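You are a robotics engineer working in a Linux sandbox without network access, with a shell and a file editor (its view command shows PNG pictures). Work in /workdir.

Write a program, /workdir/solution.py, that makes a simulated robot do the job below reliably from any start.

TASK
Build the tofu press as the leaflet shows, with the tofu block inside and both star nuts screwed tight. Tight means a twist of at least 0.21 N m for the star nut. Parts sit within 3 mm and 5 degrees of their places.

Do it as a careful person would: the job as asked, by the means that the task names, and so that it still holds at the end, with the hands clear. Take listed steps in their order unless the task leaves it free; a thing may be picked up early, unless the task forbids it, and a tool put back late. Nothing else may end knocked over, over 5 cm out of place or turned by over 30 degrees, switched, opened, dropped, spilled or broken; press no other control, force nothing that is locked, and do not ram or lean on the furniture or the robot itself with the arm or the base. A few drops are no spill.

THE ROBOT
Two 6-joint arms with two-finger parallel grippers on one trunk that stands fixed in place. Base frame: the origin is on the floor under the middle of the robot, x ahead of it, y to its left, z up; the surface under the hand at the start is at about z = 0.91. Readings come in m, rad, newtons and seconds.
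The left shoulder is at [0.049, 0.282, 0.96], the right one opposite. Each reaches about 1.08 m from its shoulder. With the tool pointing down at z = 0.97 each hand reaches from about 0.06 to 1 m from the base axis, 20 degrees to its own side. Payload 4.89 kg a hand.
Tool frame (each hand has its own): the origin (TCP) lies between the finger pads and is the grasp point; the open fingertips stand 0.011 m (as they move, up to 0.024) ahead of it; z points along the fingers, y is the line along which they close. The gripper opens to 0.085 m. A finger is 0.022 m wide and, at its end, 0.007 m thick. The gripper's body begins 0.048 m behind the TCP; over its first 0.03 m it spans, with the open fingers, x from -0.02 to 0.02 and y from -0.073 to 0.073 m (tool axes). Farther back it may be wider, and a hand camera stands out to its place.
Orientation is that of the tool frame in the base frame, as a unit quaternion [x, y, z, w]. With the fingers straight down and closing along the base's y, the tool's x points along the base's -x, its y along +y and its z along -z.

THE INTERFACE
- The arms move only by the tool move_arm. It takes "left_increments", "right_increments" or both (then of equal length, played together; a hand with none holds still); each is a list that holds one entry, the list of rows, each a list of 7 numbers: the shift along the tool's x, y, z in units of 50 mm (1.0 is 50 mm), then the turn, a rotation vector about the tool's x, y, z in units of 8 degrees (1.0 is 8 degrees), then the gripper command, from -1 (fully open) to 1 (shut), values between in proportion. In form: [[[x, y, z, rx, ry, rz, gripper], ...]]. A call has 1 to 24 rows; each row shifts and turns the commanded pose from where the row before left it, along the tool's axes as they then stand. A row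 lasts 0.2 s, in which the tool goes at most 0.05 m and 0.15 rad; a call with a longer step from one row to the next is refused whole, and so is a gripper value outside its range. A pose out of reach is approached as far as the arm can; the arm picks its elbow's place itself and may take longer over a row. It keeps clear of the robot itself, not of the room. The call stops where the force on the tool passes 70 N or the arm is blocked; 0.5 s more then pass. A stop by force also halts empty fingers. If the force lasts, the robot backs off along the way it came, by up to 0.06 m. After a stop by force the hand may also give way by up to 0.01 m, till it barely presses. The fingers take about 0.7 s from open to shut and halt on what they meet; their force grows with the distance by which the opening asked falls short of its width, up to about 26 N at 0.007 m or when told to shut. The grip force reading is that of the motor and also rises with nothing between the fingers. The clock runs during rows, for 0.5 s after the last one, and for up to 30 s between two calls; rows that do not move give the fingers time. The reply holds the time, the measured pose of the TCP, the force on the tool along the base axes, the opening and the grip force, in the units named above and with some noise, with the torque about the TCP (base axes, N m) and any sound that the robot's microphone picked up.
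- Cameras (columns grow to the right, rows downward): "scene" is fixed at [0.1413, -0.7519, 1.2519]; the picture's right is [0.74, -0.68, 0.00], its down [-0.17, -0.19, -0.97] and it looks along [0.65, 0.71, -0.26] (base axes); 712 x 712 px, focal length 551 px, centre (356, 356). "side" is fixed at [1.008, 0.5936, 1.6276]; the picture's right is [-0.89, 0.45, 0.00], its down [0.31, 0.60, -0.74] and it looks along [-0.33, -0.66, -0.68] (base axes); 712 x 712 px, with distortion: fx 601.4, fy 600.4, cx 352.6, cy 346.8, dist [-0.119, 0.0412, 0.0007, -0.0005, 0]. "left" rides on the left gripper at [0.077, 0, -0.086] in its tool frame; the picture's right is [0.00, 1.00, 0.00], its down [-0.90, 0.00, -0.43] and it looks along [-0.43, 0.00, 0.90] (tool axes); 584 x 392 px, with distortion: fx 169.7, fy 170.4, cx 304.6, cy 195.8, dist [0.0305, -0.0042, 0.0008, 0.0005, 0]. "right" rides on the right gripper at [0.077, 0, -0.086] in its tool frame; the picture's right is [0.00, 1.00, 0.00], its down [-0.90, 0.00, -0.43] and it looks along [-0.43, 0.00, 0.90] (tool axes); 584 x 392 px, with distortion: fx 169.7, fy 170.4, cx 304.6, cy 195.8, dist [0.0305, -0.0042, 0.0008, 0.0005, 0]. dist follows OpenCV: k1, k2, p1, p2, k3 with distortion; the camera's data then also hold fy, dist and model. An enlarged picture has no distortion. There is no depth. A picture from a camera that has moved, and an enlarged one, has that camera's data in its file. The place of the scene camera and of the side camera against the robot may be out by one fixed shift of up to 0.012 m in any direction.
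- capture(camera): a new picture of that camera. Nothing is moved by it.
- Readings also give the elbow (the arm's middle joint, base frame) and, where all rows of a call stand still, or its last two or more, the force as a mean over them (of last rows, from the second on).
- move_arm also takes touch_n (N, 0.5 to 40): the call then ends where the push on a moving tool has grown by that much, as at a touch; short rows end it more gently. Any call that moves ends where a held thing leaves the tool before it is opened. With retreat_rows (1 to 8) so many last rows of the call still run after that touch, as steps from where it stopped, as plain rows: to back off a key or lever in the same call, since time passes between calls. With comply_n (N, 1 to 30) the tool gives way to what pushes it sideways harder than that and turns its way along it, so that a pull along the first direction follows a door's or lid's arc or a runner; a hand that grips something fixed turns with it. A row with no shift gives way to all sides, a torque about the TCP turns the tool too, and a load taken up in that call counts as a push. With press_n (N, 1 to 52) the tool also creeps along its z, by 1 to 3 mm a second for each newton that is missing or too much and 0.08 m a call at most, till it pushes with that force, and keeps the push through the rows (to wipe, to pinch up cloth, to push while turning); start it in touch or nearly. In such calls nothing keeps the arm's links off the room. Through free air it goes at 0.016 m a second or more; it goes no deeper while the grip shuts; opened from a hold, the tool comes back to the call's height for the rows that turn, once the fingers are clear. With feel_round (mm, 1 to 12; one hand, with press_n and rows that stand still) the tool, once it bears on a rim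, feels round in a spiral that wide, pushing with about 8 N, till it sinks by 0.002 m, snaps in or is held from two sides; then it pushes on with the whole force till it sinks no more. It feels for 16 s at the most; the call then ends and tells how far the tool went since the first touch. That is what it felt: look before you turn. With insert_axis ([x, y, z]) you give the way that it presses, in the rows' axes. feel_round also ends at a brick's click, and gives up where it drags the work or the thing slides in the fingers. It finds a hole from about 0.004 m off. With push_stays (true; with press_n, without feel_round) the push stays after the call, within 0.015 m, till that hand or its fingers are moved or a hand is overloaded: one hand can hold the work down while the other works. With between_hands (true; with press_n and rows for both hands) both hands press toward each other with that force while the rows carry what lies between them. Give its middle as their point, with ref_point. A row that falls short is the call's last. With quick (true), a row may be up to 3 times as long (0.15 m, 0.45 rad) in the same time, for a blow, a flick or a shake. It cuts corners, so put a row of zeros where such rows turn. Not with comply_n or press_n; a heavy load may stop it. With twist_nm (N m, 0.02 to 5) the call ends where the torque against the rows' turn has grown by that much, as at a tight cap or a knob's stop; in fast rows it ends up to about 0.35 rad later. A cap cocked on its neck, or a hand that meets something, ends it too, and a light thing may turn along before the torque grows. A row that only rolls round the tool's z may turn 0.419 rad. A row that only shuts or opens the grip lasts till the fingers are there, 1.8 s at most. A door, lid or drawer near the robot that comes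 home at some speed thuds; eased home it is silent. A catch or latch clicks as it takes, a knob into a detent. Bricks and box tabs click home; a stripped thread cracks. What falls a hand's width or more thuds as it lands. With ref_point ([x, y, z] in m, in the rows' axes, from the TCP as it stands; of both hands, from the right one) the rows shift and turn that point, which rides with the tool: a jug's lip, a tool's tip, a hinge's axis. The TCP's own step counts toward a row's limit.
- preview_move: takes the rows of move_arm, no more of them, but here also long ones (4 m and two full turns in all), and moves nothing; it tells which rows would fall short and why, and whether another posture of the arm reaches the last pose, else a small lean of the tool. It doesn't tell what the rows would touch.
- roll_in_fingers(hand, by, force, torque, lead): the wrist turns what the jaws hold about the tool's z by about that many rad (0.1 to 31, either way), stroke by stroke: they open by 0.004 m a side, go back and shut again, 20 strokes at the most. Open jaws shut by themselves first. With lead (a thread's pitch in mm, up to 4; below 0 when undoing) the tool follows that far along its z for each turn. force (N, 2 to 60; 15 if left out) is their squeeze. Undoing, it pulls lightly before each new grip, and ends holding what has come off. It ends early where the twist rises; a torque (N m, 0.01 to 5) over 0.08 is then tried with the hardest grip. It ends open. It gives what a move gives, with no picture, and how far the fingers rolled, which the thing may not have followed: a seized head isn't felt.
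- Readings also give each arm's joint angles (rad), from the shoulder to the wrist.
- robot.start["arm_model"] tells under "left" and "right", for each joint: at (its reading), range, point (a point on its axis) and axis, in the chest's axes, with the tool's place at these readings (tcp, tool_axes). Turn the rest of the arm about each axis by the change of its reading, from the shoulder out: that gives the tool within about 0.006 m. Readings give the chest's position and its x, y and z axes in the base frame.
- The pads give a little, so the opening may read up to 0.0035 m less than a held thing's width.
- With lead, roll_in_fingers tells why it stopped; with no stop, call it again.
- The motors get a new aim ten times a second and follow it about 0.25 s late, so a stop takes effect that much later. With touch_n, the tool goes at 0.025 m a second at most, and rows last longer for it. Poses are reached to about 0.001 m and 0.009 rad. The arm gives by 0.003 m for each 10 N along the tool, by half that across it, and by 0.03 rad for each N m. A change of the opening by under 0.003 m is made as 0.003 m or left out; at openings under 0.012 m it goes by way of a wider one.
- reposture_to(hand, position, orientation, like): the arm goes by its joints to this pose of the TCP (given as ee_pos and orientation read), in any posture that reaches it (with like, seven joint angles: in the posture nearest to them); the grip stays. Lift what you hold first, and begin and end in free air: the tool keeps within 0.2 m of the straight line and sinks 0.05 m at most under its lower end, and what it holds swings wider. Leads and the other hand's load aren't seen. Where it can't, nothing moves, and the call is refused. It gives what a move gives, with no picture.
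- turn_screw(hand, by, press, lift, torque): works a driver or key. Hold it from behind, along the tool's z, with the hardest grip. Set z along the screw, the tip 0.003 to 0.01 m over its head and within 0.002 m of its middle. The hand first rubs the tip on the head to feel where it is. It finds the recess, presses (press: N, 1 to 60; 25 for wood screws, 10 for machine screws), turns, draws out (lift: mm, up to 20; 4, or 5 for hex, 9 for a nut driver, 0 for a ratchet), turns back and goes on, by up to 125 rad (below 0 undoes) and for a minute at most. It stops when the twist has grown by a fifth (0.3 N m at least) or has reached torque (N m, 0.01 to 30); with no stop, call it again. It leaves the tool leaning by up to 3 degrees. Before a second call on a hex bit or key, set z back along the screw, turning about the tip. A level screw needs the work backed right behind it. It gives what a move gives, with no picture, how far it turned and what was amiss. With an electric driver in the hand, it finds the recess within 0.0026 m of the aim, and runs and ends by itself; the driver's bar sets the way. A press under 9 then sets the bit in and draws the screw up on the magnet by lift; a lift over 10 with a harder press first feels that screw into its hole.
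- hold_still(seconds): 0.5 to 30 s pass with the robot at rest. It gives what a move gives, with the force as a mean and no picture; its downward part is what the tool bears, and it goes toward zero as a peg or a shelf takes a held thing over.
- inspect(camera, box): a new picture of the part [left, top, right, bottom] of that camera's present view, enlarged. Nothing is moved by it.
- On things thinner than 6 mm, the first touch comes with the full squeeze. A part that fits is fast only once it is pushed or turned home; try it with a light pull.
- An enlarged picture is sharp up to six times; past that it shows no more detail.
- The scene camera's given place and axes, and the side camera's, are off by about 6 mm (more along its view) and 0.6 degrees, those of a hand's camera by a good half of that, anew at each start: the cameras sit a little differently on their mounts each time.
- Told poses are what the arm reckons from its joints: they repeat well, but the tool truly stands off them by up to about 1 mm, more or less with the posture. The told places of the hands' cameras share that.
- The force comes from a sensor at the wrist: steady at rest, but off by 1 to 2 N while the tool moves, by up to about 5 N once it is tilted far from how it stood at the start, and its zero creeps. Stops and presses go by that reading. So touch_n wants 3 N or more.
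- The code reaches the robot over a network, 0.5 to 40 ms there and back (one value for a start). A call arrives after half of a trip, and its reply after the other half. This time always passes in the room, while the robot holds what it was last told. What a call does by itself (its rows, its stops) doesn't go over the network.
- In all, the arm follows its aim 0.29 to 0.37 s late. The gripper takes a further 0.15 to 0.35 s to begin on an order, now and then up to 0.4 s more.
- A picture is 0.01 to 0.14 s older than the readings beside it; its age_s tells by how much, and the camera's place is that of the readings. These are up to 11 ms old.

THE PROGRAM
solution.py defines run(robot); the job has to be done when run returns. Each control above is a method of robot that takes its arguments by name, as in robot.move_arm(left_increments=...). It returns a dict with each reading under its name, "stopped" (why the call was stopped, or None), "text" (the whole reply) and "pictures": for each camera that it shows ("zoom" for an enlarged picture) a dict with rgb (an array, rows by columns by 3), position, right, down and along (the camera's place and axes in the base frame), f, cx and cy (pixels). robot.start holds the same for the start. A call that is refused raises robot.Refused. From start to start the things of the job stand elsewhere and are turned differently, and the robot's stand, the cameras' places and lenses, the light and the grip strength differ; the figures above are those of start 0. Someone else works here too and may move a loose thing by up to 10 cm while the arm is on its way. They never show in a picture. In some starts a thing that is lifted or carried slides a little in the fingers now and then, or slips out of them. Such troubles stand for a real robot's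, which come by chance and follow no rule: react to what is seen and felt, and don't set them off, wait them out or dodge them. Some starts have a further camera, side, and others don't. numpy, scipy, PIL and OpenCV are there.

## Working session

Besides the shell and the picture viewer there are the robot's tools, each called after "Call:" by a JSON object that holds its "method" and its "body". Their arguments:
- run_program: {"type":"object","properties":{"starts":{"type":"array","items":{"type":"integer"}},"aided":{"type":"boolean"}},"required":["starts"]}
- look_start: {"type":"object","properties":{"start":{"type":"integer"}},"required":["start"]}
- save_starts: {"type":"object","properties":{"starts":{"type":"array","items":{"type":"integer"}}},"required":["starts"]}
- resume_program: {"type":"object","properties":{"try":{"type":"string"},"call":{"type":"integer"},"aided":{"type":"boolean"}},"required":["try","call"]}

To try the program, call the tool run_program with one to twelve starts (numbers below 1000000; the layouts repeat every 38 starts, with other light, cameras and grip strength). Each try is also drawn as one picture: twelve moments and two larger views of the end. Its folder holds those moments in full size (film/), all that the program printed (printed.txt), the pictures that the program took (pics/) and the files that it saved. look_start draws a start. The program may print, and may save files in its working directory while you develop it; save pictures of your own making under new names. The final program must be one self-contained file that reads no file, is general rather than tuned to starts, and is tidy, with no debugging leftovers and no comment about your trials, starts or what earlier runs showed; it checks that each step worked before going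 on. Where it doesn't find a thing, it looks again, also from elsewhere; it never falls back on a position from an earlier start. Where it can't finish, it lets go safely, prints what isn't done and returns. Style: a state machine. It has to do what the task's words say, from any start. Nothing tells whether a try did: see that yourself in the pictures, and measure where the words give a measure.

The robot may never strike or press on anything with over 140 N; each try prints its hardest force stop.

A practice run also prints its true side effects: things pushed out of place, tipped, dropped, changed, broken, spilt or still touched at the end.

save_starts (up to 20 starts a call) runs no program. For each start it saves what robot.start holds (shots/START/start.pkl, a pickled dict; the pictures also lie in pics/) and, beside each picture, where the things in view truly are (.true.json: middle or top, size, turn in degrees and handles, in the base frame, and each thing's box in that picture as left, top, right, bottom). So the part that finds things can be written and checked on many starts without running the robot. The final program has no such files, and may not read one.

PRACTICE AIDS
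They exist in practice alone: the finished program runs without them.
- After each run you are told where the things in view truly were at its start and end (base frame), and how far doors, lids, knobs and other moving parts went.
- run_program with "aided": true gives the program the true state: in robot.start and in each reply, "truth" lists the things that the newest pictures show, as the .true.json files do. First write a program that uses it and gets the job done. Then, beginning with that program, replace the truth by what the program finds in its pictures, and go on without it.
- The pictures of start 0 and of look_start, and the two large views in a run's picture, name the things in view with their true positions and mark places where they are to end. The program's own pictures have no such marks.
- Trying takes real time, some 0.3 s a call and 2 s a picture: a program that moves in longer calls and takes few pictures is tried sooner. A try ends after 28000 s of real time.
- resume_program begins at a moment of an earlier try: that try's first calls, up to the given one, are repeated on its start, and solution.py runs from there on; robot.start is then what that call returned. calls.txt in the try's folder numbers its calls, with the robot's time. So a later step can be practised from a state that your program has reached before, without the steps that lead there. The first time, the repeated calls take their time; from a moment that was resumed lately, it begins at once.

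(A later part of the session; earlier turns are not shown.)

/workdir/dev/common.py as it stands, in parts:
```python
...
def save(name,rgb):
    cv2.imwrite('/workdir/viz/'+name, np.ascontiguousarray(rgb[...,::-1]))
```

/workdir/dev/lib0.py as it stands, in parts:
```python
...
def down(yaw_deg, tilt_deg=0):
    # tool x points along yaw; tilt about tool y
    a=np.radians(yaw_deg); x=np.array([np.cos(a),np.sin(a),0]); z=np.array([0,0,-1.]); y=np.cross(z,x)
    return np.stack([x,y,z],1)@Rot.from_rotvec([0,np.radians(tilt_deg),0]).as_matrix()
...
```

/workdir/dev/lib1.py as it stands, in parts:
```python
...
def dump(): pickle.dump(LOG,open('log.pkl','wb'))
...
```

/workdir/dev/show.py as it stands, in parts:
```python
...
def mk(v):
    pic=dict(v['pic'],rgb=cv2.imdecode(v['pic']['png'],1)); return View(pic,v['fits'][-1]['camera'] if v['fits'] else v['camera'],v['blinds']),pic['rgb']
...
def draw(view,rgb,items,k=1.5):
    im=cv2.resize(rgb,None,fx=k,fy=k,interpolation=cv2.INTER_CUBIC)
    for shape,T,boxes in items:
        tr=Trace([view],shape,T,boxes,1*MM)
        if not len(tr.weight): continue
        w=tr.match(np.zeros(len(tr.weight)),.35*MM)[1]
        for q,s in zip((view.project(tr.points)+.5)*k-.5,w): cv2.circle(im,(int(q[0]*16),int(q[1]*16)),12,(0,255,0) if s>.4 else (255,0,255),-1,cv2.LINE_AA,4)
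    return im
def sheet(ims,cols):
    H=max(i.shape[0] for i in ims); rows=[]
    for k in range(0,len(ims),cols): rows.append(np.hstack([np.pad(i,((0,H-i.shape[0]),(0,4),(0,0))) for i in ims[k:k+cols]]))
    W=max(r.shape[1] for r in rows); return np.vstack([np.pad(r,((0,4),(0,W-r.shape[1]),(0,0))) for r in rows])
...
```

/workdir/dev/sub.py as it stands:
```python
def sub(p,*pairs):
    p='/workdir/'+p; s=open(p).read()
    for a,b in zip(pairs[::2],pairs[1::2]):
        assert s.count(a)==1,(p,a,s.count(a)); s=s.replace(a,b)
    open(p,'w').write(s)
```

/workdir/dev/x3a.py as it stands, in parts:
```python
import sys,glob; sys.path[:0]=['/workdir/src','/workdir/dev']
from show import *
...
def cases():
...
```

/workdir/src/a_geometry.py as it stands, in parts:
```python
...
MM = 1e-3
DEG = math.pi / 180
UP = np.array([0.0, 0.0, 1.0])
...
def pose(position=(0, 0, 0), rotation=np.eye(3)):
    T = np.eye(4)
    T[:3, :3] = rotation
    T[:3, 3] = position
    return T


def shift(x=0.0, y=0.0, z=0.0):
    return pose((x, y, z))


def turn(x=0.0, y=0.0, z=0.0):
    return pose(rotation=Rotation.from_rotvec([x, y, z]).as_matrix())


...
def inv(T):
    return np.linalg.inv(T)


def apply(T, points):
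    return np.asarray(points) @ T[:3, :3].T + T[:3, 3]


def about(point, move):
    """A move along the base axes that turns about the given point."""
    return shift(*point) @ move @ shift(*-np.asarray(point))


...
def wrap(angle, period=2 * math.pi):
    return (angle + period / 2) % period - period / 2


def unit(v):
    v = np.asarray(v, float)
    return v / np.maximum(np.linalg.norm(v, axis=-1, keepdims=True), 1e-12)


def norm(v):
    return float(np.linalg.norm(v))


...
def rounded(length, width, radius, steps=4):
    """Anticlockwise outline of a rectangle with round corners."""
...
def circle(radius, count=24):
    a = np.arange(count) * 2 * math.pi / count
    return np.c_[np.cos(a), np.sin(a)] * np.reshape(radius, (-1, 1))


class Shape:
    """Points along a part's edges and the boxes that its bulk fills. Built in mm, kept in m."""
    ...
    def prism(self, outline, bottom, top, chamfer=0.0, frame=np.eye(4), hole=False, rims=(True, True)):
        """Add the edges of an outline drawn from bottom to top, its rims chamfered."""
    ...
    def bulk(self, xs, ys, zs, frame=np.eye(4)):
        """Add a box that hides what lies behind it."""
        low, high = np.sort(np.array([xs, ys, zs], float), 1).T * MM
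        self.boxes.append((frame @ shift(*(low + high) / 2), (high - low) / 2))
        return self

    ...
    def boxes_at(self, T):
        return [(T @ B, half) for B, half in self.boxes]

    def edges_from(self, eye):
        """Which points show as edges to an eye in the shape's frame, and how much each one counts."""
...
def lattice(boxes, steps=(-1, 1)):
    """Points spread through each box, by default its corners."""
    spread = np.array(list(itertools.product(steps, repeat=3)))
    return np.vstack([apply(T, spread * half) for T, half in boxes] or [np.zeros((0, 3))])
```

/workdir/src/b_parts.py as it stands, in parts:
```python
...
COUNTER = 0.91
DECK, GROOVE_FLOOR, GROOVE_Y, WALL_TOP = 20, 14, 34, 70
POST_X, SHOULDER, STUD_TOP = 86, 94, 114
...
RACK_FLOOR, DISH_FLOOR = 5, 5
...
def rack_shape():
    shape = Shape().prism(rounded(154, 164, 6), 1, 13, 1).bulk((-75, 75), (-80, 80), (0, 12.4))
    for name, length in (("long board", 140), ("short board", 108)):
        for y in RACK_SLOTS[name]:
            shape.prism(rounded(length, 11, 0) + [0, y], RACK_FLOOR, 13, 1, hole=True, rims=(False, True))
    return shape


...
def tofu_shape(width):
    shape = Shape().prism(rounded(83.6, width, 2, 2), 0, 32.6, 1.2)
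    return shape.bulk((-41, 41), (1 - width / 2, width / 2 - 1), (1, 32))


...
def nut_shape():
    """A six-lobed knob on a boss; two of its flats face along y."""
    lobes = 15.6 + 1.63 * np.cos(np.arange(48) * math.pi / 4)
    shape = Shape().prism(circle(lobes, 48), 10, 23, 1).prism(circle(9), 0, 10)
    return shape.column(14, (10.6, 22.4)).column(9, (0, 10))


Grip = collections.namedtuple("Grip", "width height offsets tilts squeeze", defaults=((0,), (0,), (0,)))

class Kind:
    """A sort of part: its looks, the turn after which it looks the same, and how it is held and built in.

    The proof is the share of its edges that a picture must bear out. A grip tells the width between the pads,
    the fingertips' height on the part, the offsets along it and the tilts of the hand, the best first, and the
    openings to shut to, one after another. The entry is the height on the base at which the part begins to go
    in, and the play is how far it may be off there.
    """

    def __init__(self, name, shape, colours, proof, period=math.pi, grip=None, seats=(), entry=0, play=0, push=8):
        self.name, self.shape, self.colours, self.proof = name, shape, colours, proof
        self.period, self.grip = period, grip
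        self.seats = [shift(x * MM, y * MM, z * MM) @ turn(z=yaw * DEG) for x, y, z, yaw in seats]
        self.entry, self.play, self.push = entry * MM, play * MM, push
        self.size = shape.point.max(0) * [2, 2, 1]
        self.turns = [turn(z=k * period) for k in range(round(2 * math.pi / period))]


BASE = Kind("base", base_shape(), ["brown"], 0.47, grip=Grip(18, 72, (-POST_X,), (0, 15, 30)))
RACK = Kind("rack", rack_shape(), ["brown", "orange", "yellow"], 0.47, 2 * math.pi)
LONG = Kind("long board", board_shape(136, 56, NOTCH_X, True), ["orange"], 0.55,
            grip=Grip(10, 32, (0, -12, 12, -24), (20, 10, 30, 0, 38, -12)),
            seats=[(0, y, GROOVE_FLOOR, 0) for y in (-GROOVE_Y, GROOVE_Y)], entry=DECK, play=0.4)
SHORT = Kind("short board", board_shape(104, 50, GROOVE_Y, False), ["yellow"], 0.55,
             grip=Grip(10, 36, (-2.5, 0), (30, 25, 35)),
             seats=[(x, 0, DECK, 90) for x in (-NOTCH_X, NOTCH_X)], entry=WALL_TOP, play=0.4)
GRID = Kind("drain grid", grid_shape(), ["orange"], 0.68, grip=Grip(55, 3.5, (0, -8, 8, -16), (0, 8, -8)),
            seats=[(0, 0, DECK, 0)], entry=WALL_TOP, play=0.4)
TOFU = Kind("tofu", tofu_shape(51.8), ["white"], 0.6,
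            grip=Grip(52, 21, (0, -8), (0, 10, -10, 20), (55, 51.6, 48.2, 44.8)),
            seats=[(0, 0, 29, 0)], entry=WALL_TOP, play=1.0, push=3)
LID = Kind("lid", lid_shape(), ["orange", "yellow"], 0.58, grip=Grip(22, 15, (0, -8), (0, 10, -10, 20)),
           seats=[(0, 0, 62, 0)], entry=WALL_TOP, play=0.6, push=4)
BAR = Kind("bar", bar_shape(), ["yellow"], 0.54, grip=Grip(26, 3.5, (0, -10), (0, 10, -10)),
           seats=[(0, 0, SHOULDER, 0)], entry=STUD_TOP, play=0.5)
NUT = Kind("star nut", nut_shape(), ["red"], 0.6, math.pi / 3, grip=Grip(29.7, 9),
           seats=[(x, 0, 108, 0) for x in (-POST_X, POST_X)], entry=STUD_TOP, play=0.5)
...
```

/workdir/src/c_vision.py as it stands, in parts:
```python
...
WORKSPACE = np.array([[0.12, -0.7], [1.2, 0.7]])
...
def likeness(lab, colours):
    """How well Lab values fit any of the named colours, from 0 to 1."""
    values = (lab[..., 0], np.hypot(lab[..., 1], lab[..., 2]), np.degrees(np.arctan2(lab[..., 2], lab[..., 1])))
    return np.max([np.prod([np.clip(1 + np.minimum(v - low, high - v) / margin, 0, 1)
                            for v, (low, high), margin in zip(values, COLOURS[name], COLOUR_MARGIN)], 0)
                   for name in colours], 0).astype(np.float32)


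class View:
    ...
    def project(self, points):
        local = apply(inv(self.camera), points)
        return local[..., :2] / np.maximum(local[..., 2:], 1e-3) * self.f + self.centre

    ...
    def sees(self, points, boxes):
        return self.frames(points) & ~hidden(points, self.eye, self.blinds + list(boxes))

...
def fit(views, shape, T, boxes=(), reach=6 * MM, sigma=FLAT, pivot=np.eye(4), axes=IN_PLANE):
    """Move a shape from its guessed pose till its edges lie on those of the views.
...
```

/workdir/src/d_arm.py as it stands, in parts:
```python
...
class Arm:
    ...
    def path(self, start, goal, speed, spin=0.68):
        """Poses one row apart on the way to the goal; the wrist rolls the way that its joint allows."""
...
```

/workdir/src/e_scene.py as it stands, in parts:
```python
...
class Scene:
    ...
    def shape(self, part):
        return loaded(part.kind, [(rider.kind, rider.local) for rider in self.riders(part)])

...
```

```bash
cd /workdir; cat > src/c_xsearch.py <<'E'
from c_vision import *  # build:drop


# ---------------------------------------------------------------------------
# Searching for a part that may lie in any attitude
# ---------------------------------------------------------------------------

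TUMBLED = np.r_[[6 * MM] * 3, [8 * DEG] * 3]


def refine(views, kind, T, boxes, sigma=TUMBLED):
    """Fit a part to the views with all its freedoms."""
    for reach in (4 * MM, MM):
        result = fit(views, kind.shape, T, boxes, reach, sigma, inv(T) @ shift(*apply(T, kind.middle)))
        T = result.pose
    return result


def visible_edges(shape, eye):
    """Short segments along the edges that a shape shows to an eye in its own frame, and their weights."""
    index, weight = shape.edges_from(eye)
    half = shape.tangent[index] * shape.span[index, None] / 2
    return np.stack([shape.point[index] - half, shape.point[index] + half], 1), weight


class Relief:
    """How high some boxes stand over each spot of the counter."""

    CELL = 2 * MM

    def __init__(self, boxes):
        self.map = np.full(np.ceil(np.ptp(WORKSPACE, axis=0) / self.CELL).astype(int), COUNTER)
        for T, half in boxes:
            points = apply(T, np.stack(np.meshgrid(*(np.linspace(-h, h, int(2 * h / MM) + 2) for h in half)), -1))
            np.maximum.at(self.map, self.cells(points), points[..., 2])
        self.map = ndimage.grey_erosion(self.map, 3)

    def cells(self, points):
        index = ((points[..., :2] - WORKSPACE[0]) / self.CELL).astype(int).clip(0, np.array(self.map.shape) - 1)
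        return index[..., 0], index[..., 1]

    def gap(self, points):
        """How far each set of points could still fall."""
        return (points[..., 2] - self.map[self.cells(points)]).min(-1)


class Clues:
    """A view's colour, and for each direction its distances to the edges that no known segment explains."""

    BINS = 12

    def __init__(self, view, colours, explained):
        self.view, self.colour = view, likeness(view.lab, colours)
        dy, dx = np.gradient(view.lab, axis=(0, 1))
        slope = np.sqrt((dx * dx + dy * dy).sum(2)) * 50 / np.clip(view.lab[..., 0], 25, 50)
        angle = np.arctan2(2 * (dx * dy).sum(2), (dx * dx - dy * dy).sum(2)) / 2
        rows, columns = np.indices(slope.shape, np.float32)
        edges = slope > 2.2
        for side in (-1, 1):
            beside = columns + side * np.cos(angle), rows + side * np.sin(angle)
            edges &= slope >= cv2.remap(slope, *beside, cv2.INTER_LINEAR)
        known, layers = np.rint(view.project(explained)).astype(np.int32), []
        for way in np.arange(self.BINS) * math.pi / self.BINS:
            fresh = (edges & (np.abs(wrap(angle + math.pi / 2 - way, math.pi)) < 16 * DEG)).astype(np.uint8)
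            alike = np.abs(wrap(self.slant(view.project(explained)) - way, math.pi)) < 35 * DEG
            cv2.polylines(fresh, list(known[alike]), False, 0, 3)
            layers.append(cv2.distanceTransform(1 - fresh, cv2.DIST_L2, 3))
        self.distance = np.array(layers)

    @staticmethod
    def slant(segments):
        along = segments[..., 1, :] - segments[..., 0, :]
        return np.arctan2(along[..., 1], along[..., 0])

    def spots(self, pixels):
        index = np.rint(pixels).astype(int).clip(0, self.view.size - 1)
        return index[..., 1], index[..., 0]

    def tint(self, points):
        return self.colour[self.spots(self.view.project(points))]

    def support(self, segments, blur):
        pixels = self.view.project(segments)
        way = np.rint(self.slant(pixels) * self.BINS / math.pi).astype(int) % self.BINS
        return np.exp(-0.5 * (self.distance[(way, *self.spots(pixels.mean(-2)))] / blur) ** 2)


class Search:
    """Strews guesses where the views show a part's colour, drops them onto the known things, given as shapes
    with their poses, and nudges them toward the edges that those things do not explain."""

    def __init__(self, views, kind, known):
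        self.views, self.kind, self.random = views, kind, np.random.default_rng(0)
        self.boxes = [box for shape, T in known for box in shape.boxes_at(T)]
        self.relief, self.clues = Relief(self.boxes), []
        for view in views:
            segments = np.vstack([apply(T, visible_edges(shape, apply(inv(T), view.eye))[0]) for shape, T in known])
            self.clues.append(Clues(view, kind.colours, segments[view.sees(segments.mean(1), self.boxes)]))
        self.ways = unit(self.random.normal(size=(300, 3)))
        self.outlines = np.array([self.outline(way) for way in self.ways]) - kind.middle
        self.body = self.random.permutation(lattice(kind.shape.boxes, (-1, -0.5, 0, 0.5, 1)))[:120] - kind.middle

    def outline(self, way, count=40):
        segments, weight = visible_edges(self.kind.shape, self.kind.middle + 0.35 * way)
        return segments[np.searchsorted(np.cumsum(weight), (np.arange(count) + 0.5) * weight.sum() / count)]

    @staticmethod
    def placed(points, R, p):
        return points @ R.transpose(0, 2, 1) + p[:, None]

    def rate(self, R, p, blur):
        """The worth of guesses, given as rotations and the places of the part's middle."""
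        body, score = self.placed(self.body, R, p), 0
        for clues in self.clues:
            way = (np.einsum("nij,ni->nj", R, clues.view.eye - p) @ self.ways.T).argmax(1)
            segments = self.placed(self.outlines[way].reshape(len(p), -1, 3), R, p).reshape(len(p), -1, 2, 3)
            tint = clues.tint(0.85 * body[:, :20] + 0.15 * p[:, None]).mean(1)
            score += clues.support(segments, blur).mean(1) * np.minimum(0.3 + 1.5 * tint, 1) / len(self.clues)
        gap = self.relief.gap(body)
        return score - np.maximum(-gap - 3 * MM, 0) / (40 * MM) - np.maximum(gap - 3 * MM, 0) / (300 * MM)

    def strew(self, near, count=5000):
        random = self.random
        spots = np.c_[random.normal(near[:2], 0.09, (4 * count, 2)), np.zeros(4 * count)]
        spots[:, 2] = 6 * MM - self.relief.gap(spots[:, None])
        odds = np.mean([clues.tint(spots) for clues in self.clues], 0) ** 2 + 1e-3
        p = random.choice(spots, count, p=odds / odds.sum())
        lean = random.normal(size=(count, 3)) * [1, 1, 0] * random.choice([0, 10, 30], (count, 1)) * DEG
        rest = np.c_[random.integers(4, size=count) * math.pi / 2, random.uniform(0, 2 * math.pi, count)]
        R = (Rotation.from_rotvec(lean) * Rotation.from_euler("xz", rest)).as_matrix()
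        p[:, 2] -= self.relief.gap(self.placed(self.body, R, p))
        return R, p, self.rate(R, p, 4.0)

    def guesses(self, near, count=10):
        R, p, score = (np.concatenate(column) for column in zip(*(self.strew(near) for _ in range(20))))
        for keep, blur in ((2500, 4.0), (1200, 3.0), (600, 2.0), (300, 1.3)):
            best = np.argsort(-score)[:keep]
            R, p = R[best], p[best]
            score = self.rate(R, p, blur)
            for _ in range(25):
                step = self.random.normal(size=(keep, 6)) * self.random.integers(2, size=(keep, 6)) * blur * MM
                turned = Rotation.from_rotvec(step[:, 3:] * 4 / norm(self.kind.size)).as_matrix() @ R
                trial = self.rate(turned, p + step[:, :3], blur)
                better = trial > score
                R[better], score[better] = turned[better], trial[better]
                p[better] += step[better, :3]
        poses = []
        for k in np.argsort(-score):
            T = pose(p[k], R[k]) @ shift(*-self.kind.middle)
            if len(poses) < count and all(self.kind.apart(T, other) > 5 * MM for other in poses):
                poses.append(T)
        return poses

    def worth(self, result):
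        kind = self.kind
        sunk = -self.relief.gap(apply(result.pose, self.body + kind.middle))
        tint = np.mean([clues.tint(apply(result.pose, kind.shape.point)).mean() for clues in self.clues])
        if sunk > 6 * MM or tint < 0.1 or result.firm < 0.7 * kind.proof:
            return 0.0
        return result.support * min(1.0, 0.5 + result.seen)

    def best(self, near, hints):
        """The part's likeliest pose near a spot or at one of the hinted poses, and its worth."""
        kind = self.kind
        results = [refine(self.views, kind, T, self.boxes) for T in hints + self.guesses(near)]
        T = max(results, key=self.worth).pose
        results.append(refine(self.views, kind, T @ kind.flip, self.boxes))
        result = max(results, key=self.worth)
        overturned = kind.reversible and result.pose[2, 2] < 0
        return result.pose @ kind.flip if overturned else result.pose, self.worth(result)
E
python - <<'E'
import sys; sys.path.insert(0,'/workdir/dev')
from sub import sub
sub('src/b_parts.py','''Grip = collections.namedtuple("Grip", "width height offsets tilts squeeze", defaults=((0,), (0,), (0,)))''',
'''Grip = collections.namedtuple("Grip", "width height offsets tilts others", defaults=((0,), (0,), ()))''',
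'''    the fingertips' height on the part, the offsets along it and the tilts of the hand, the best first, and the
    openings to shut to, one after another. The entry is the height on the base at which the part begins to go
    in, and the play is how far it may be off there.
''','''    the fingertips' height on the part, the offsets along it and the tilts of the hand, the best first, and the
    other widths at which the part can be pinched. The entry is the height on the base at which the part begins
    to go in, and the play is how far it may be off there. A reversible part is the same upside down.
''',
'''    def __init__(self, name, shape, colours, proof, period=math.pi, grip=None, seats=(), entry=0, play=0, push=8):
        self.name, self.shape, self.colours, self.proof = name, shape, colours, proof
        self.period, self.grip = period, grip
''','''    def __init__(self, name, shape, colours, proof, period=math.pi, grip=None, seats=(), entry=0, play=0, push=8,
                 reversible=False):
        self.name, self.shape, self.colours, self.proof = name, shape, colours, proof
        self.period, self.grip, self.reversible = period, grip, reversible
''',
'''        self.turns = [turn(z=k * period) for k in range(round(2 * math.pi / period))]
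''','''        self.middle = self.size[2] / 2 * UP
        self.turns = [turn(z=k * period) for k in range(round(2 * math.pi / period))]
        self.flip = about(self.middle, turn(x=math.pi))

    def apart(self, T, other):
        """How far two poses of the part lie apart, its symmetry aside."""
        corners = lattice([(shift(*self.middle), self.size / 2)])
        return min(np.linalg.norm(apply(T @ spin, corners) - apply(other, corners), axis=1).max()
                   for spin in self.turns)
''',
'''seats=[(0, 0, DECK, 0)], entry=WALL_TOP, play=0.4)''','''seats=[(0, 0, DECK, 0)], entry=WALL_TOP, play=0.4, reversible=True)''',
'''TOFU = Kind("tofu", tofu_shape(51.8), ["white"], 0.6,
            grip=Grip(52, 21, (0, -8), (0, 10, -10, 20), (55, 51.6, 48.2, 44.8)),
            seats=[(0, 0, 29, 0)], entry=WALL_TOP, play=1.0, push=3)''','''TOFU = Kind("tofu", tofu_shape(52), ["white"], 0.6, grip=Grip(52, 15, (0, -8), (0, 10, -10, 20)),
            seats=[(0, 0, 29, 0)], entry=WALL_TOP, play=1.0, push=3, reversible=True)''',
'''grip=Grip(22, 15, (0, -8), (0, 10, -10, 20)),''','''grip=Grip(22, 15, (0, -8), (0, 10, -10, 20), (55,)),''',
'''entry=STUD_TOP, play=0.5)
NUT''','''entry=STUD_TOP, play=0.5, reversible=True)
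NUT''','''grip=Grip(29.7, 9),''','''grip=Grip(29.7, 9, others=(18,)),''')
E
cat > dev/ts.py <<'E'
"""ts.py [n...] : offline test of the search on dropped parts."""
import sys,time,glob,os; sys.path[:0]=['/workdir/src','/workdir/dev']
from x3a import *
import c_xsearch; from c_xsearch import *
KINDS={k.name:k for k in (BASE,RACK,LONG,SHORT,GRID,TOFU,LID,BAR,NUT)}
want=[int(a) for a in sys.argv[2:]]; mod=sys.argv[1]; tiles=[]; found={}; 
for n,(run,d,V,t) in enumerate(c for c in cases() if c[3]):
    if want and n not in want or mod!='all' and int(run.split('start')[1])%4//2!=int(mod): continue
    kind=KINDS[d['kind']]; vs=[mk(V[i]) for i in d['views']]; views_=[v for v,_ in vs]
    known=[(KINDS[k].shape,T) for k,T in d['parts']]+found.get(run,[]); base=[T for k,T in d['parts'] if k=='base'][0]
    t0=time.time(); S=Search(views_,kind,known); T,w=S.best(d['last'][:3,3],[base@s for s in kind.seats]); c=np.array(t['centre'])
    e=norm(apply(T,kind.middle)-c)/MM; tilt=math.degrees(math.acos(T[2,2].clip(-1,1))); ok=e<4.5 and abs(tilt-t['tilt'])<7
    print(n,kind.name[:5],t['tilt'],'ok' if ok else 'BAD',f'w{w:.2f} e{e:.0f} {tilt:.0f}° {time.time()-t0:.0f}s;',flush=True)
    if ok: found.setdefault(run,[]).append((kind.shape,T)); pickle.dump(T,open(f'/workdir/viz/pose{n}.pkl','wb'))
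    if want:
        for view,rgb in vs:
            im=draw(view,rgb,[(kind.shape,T,S.boxes)],1); cv2.circle(im,view.project(c).astype(int).tolist(),4,(0,255,255),1); tiles.append(im)
if tiles: save('m.png',sheet(tiles,3))
E
export OMP_NUM_THREADS=1 OPENBLAS_NUM_THREADS=1; (timeout 570 python dev/ts.py 0 > /tmp/a.txt 2>&1 & timeout 570 python dev/ts.py 1 > /tmp/b.txt 2>&1; wait); sort -n /tmp/a.txt /tmp/b.txt | tr '\n' ' '
```

```text
0 drain 0 ok w0.77 e1 2° 14s; 1 tofu 0 ok w0.80 e2 0° 13s; 2 lid 0 BAD w0.45 e12 113° 13s; 3 bar 0 ok w0.76 e1 1° 13s; 4 star  60 ok w0.74 e2 60° 12s; 5 star  180 BAD w0.61 e4 140° 11s; 6 lid 0 ok w0.81 e1 1° 13s; 7 bar 0 ok w0.65 e0 0° 13s; 8 star  0 ok w0.78 e1 2° 12s; 9 star  180 BAD w0.60 e1 167° 12s; 10 long  15 BAD w0.00 e247 3° 13s; 11 long  115 ok w0.60 e2 115° 14s; 12 short 90 ok w0.56 e4 85° 13s; 13 short 90 ok w0.58 e3 87° 13s; 14 star  60 ok w0.63 e3 59° 12s; 15 star  60 ok w0.60 e2 60° 11s; 16 short 28 ok w0.52 e4 27° 14s; 17 short 90 BAD w0.49 e10 90° 14s; 18 tofu 0 BAD w0.52 e15 7° 12s; 19 lid 0 ok w0.54 e2 1° 13s; 20 long  90 ok w0.70 e2 90° 13s; 21 long  4 ok w0.70 e1 4° 13s; 22 short 14 ok w0.72 e2 15° 10s; 23 short 90 ok w0.66 e2 90° 10s; 24 bar 0 ok w0.62 e3 5° 10s; 25 star  180 BAD w0.51 e3 139° 9s; 26 star  90 ok w0.72 e2 88° 9s; 27 short 33 ok w0.74 e1 33° 10s; 28 short 112 ok w0.75 e2 112° 10s; 29 drain 12 ok w0.69 e1 11° 11s; 30 tofu 4 ok w0.70 e1 5° 11s; 31 star  90 ok w0.72 e1 91° 10s; 32 long  0 ok w0.77 e1 0° 11s; 33 long  7 ok w0.76 e2 6° 11s; 34 short 73 BAD w0.34 e237 105° 11s; 35 bar 0 ok w0.69 e2 6° 10s; 36 star  0 ok w0.77 e1 5° 9s; 37 star  180 ok w0.81 e1 178° 9s; 38 drain 0 ok w0.65 e2 3° 13s; 39 tofu 0 ok w0.69 e3 2° 12s; 40 bar 0 ok w0.70 e2 2° 11s; 41 star  180 BAD w0.00 e106 3° 9s; 42 star  0 ok w0.70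 e2 1° 9s; 
```

```bash
cd /workdir; cat > dev/ts2.py <<'E'
import sys; sys.path[:0]=['/workdir/src','/workdir/dev']
from x3a import *
from c_xsearch import *
KINDS={k.name:k for k in (BASE,RACK,LONG,SHORT,GRID,TOFU,LID,BAR,NUT)}
tiles=[]
for n,(run,d,V,t) in enumerate(c for c in cases() if c[3]):
    if n not in(5,9,25): continue
    kind=NUT; vs=[mk(V[i]) for i in d['views']]; views_=[v for v,_ in vs]; c=np.array(t['centre'])
    S=Search(views_,kind,[(KINDS[k].shape,T) for k,T in d['parts']])
    r=max((refine(views_,NUT,shift(*c[:2],COUNTER)@turn(z=a*DEG)@NUT.flip,S.boxes) for a in(0,20,40)),key=lambda r:r.support)
    T,w=S.best(d['last'][:3,3],[])
    rate=lambda T,b:S.rate(T[None,:3,:3],apply(T,NUT.middle)[None],b)[0].round(2)
    print(n,r.support,r.firm,r.pose[2],[rate(r.pose,b) for b in(4,2,1.3)],[rate(T,b) for b in(4,2,1.3)])
    for view,rgb in vs:
        p=view.project(c).astype(int)*5
        tiles.append(draw(view,rgb,[(kind.shape,r.pose,S.boxes)],5)[max(0,p[1]-150):p[1]+150,max(0,p[0]-150):p[0]+150])
save('m.png',sheet(tiles,5))
E
python dev/ts2.py
```

```text
5 0.7716176728776775 0.764006913896591 [ 0.03  0.02 -1.    0.93] [np.float64(0.43), np.float64(0.38), np.float64(0.34)] [np.float64(0.67), np.float64(0.52), np.float64(0.42)]
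9 0.7574708585293158 0.745152285347144 [ 0.04 -0.02 -1.    0.93] [np.float64(0.39), np.float64(0.35), np.float64(0.31)] [np.float64(0.37), np.float64(0.34), np.float64(0.3)]
25 0.7125902946475478 0.6982855693268438 [ 0.02  0.02 -1.    0.93] [np.float64(0.37), np.float64(0.34), np.float64(0.3)] [np.float64(0.54), np.float64(0.4), np.float64(0.31)]
```

View /workdir/viz/m.png

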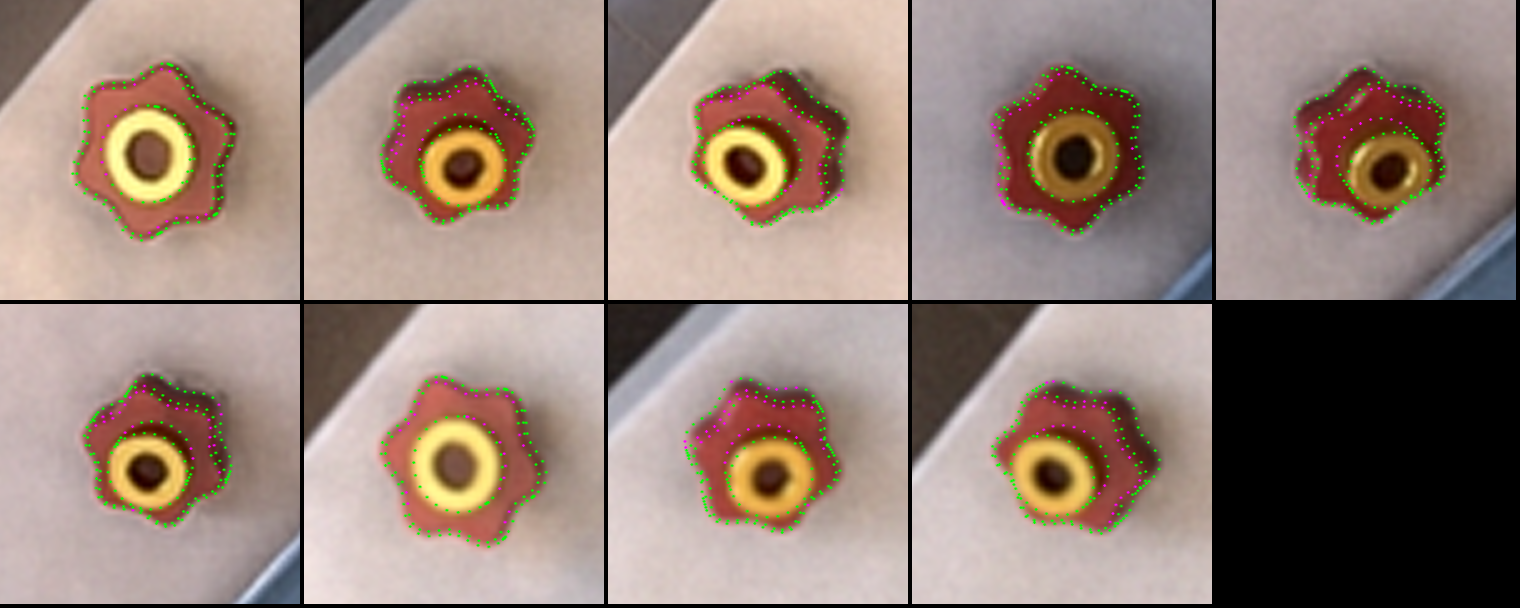

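```bash
cd /workdir; python - <<'E'
import sys; sys.path.insert(0,'/workdir/dev')
from sub import sub
sub('src/b_parts.py','''    shape = Shape().prism(circle(lobes, 48), 10, 23, 1).prism(circle(9), 0, 10)
''','''    shape = Shape().prism(circle(lobes, 48), 10, 23, 1).prism(circle(9), 0, 10)
    shape.prism(circle(4.2, 12), 0, 3, hole=True, rims=(True, False))
''')
sub('src/c_xsearch.py','''[:120] - kind.middle
''','''[:120] - kind.middle
        self.skin = 0.8 * (self.random.choice(kind.shape.point, 24) - kind.middle)
''','''        body, score = self.placed(self.body, R, p), 0
''','''        skin, score = self.placed(self.skin, R, p), 0
''','''            tint = clues.tint(0.85 * body[:, :20] + 0.15 * p[:, None]).mean(1)
            score += clues.support(segments, blur).mean(1) * np.minimum(0.3 + 1.5 * tint, 1) / len(self.clues)
        gap = self.relief.gap(body)
        return score - np.maximum(-gap - 3 * MM, 0) / (40 * MM) - np.maximum(gap - 3 * MM, 0) / (300 * MM)
''','''            tint = np.minimum(0.3 + 1.2 * clues.tint(skin).mean(1), 1)
            score += clues.support(segments, blur).mean(1) * tint / len(self.clues)
        return score - self.unrest(R, p)

    def unrest(self, R, p):
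        """How much it speaks against guesses that they sink into the known things or float over them."""
        gap = self.relief.gap(self.placed(self.body, R, p))
        return np.maximum(-gap - 3 * MM, 0) / (60 * MM) + np.maximum(gap - 3 * MM, 0) / (300 * MM)
''','''        kind = self.kind
        sunk = -self.relief.gap(apply(result.pose, self.body + kind.middle))
        tint = np.mean([clues.tint(apply(result.pose, kind.shape.point)).mean() for clues in self.clues])
        if sunk > 6 * MM or tint < 0.1 or result.firm < 0.7 * kind.proof:
            return 0.0
        return result.support * min(1.0, 0.5 + result.seen)
''','''        R, p = result.pose[None, :3, :3], apply(result.pose, [self.kind.middle])
        tint = np.mean([clues.tint(self.placed(self.skin, R, p)) for clues in self.clues])
        if tint < 0.15 or result.firm < 0.7 * self.kind.proof:
            return 0.0
        return result.support * min(1.0, 0.5 + result.seen) - min(self.unrest(R, p)[0], 0.12)
''')
sub('src/b_parts.py','''    shape = Shape().prism(rounded(154, 164, 6), 1, 13, 1).bulk((-75, 75), (-80, 80), (0, 12.4))
''','''    shape = Shape().prism(rounded(154, 164, 6), 1, 13, 1).bulk((-75, 75), (-80, 80), (0, RACK_FLOOR - 1))
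    for y in (-88, -44, 0, 44, 88):
        shape.bulk((-75, 75), np.clip((y - 15.5, y + 15.5), -80, 80), (0, 12.4))
''')
E
export OMP_NUM_THREADS=1 OPENBLAS_NUM_THREADS=1; (timeout 570 python dev/ts.py 0 > /tmp/a.txt 2>&1 & timeout 570 python dev/ts.py 1 > /tmp/b.txt 2>&1; wait); sort -n /tmp/a.txt /tmp/b.txt | cut -d' ' -f1-9 | sed 's/ [0-9]*s;//' | tr '\n' ';'
```

```text
0 drain 0 ok w0.77 e1 2°;1 tofu 0 ok w0.79 e2 0°;2 lid 0 BAD w0.67 e2 8°;3 bar 0 ok w0.76 e1 1°;4 star  60 ok w0.74 e2 60°;5 star  180 ok w0.77 e0 178°;6 lid 0 ok w0.81 e1 1°;7 bar 0 ok w0.65 e0 0°;8 star  0 ok w0.78 e1 2°;9 star  180 ok w0.77 e1 178°;10 long  15 ok w0.62 e4 16°;11 long  115 ok w0.60 e2 115°;12 short 90 ok w0.56 e3 85°;13 short 90 ok w0.58 e3 87°;14 star  60 ok w0.63 e3 59°;15 star  60 ok w0.61 e2 60°;16 short 28 ok w0.51 e4 27°;17 short 90 BAD w0.47 e10 90°;18 tofu 0 BAD w0.52 e17 1°;19 lid 0 ok w0.54 e2 1°;20 long  90 ok w0.70 e2 90°;21 long  4 ok w0.70 e1 4°;22 short 14 ok w0.72 e2 15°;23 short 90 ok w0.66 e2 89°;24 bar 0 ok w0.62 e3 5°;25 star  180 ok w0.71 e1 179°;26 star  90 ok w0.72 e2 88°;27 short 33 ok w0.74 e1 33°;28 short 112 ok w0.75 e2 112°;29 drain 12 ok w0.69 e1 11°;30 tofu 4 ok w0.69 e1 5°;31 star  90 ok w0.72 e1 91°;32 long  0 ok w0.77 e1 0°;33 long  7 ok w0.76 e2 6°;34 short 73 ok w0.67 e2 74°;35 bar 0 ok w0.69 e2 6°;36 star  0 ok w0.77 e1 5°;37 star  180 ok w0.81 e1 178°;38 drain 0 ok w0.65 e2 3°;39 tofu 0 ok w0.68 e3 1°;40 bar 0 ok w0.70 e2 2°;41 star  180 BAD w0.00 e106 3°;42 star  0 ok w0.70 e2 1°;
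```

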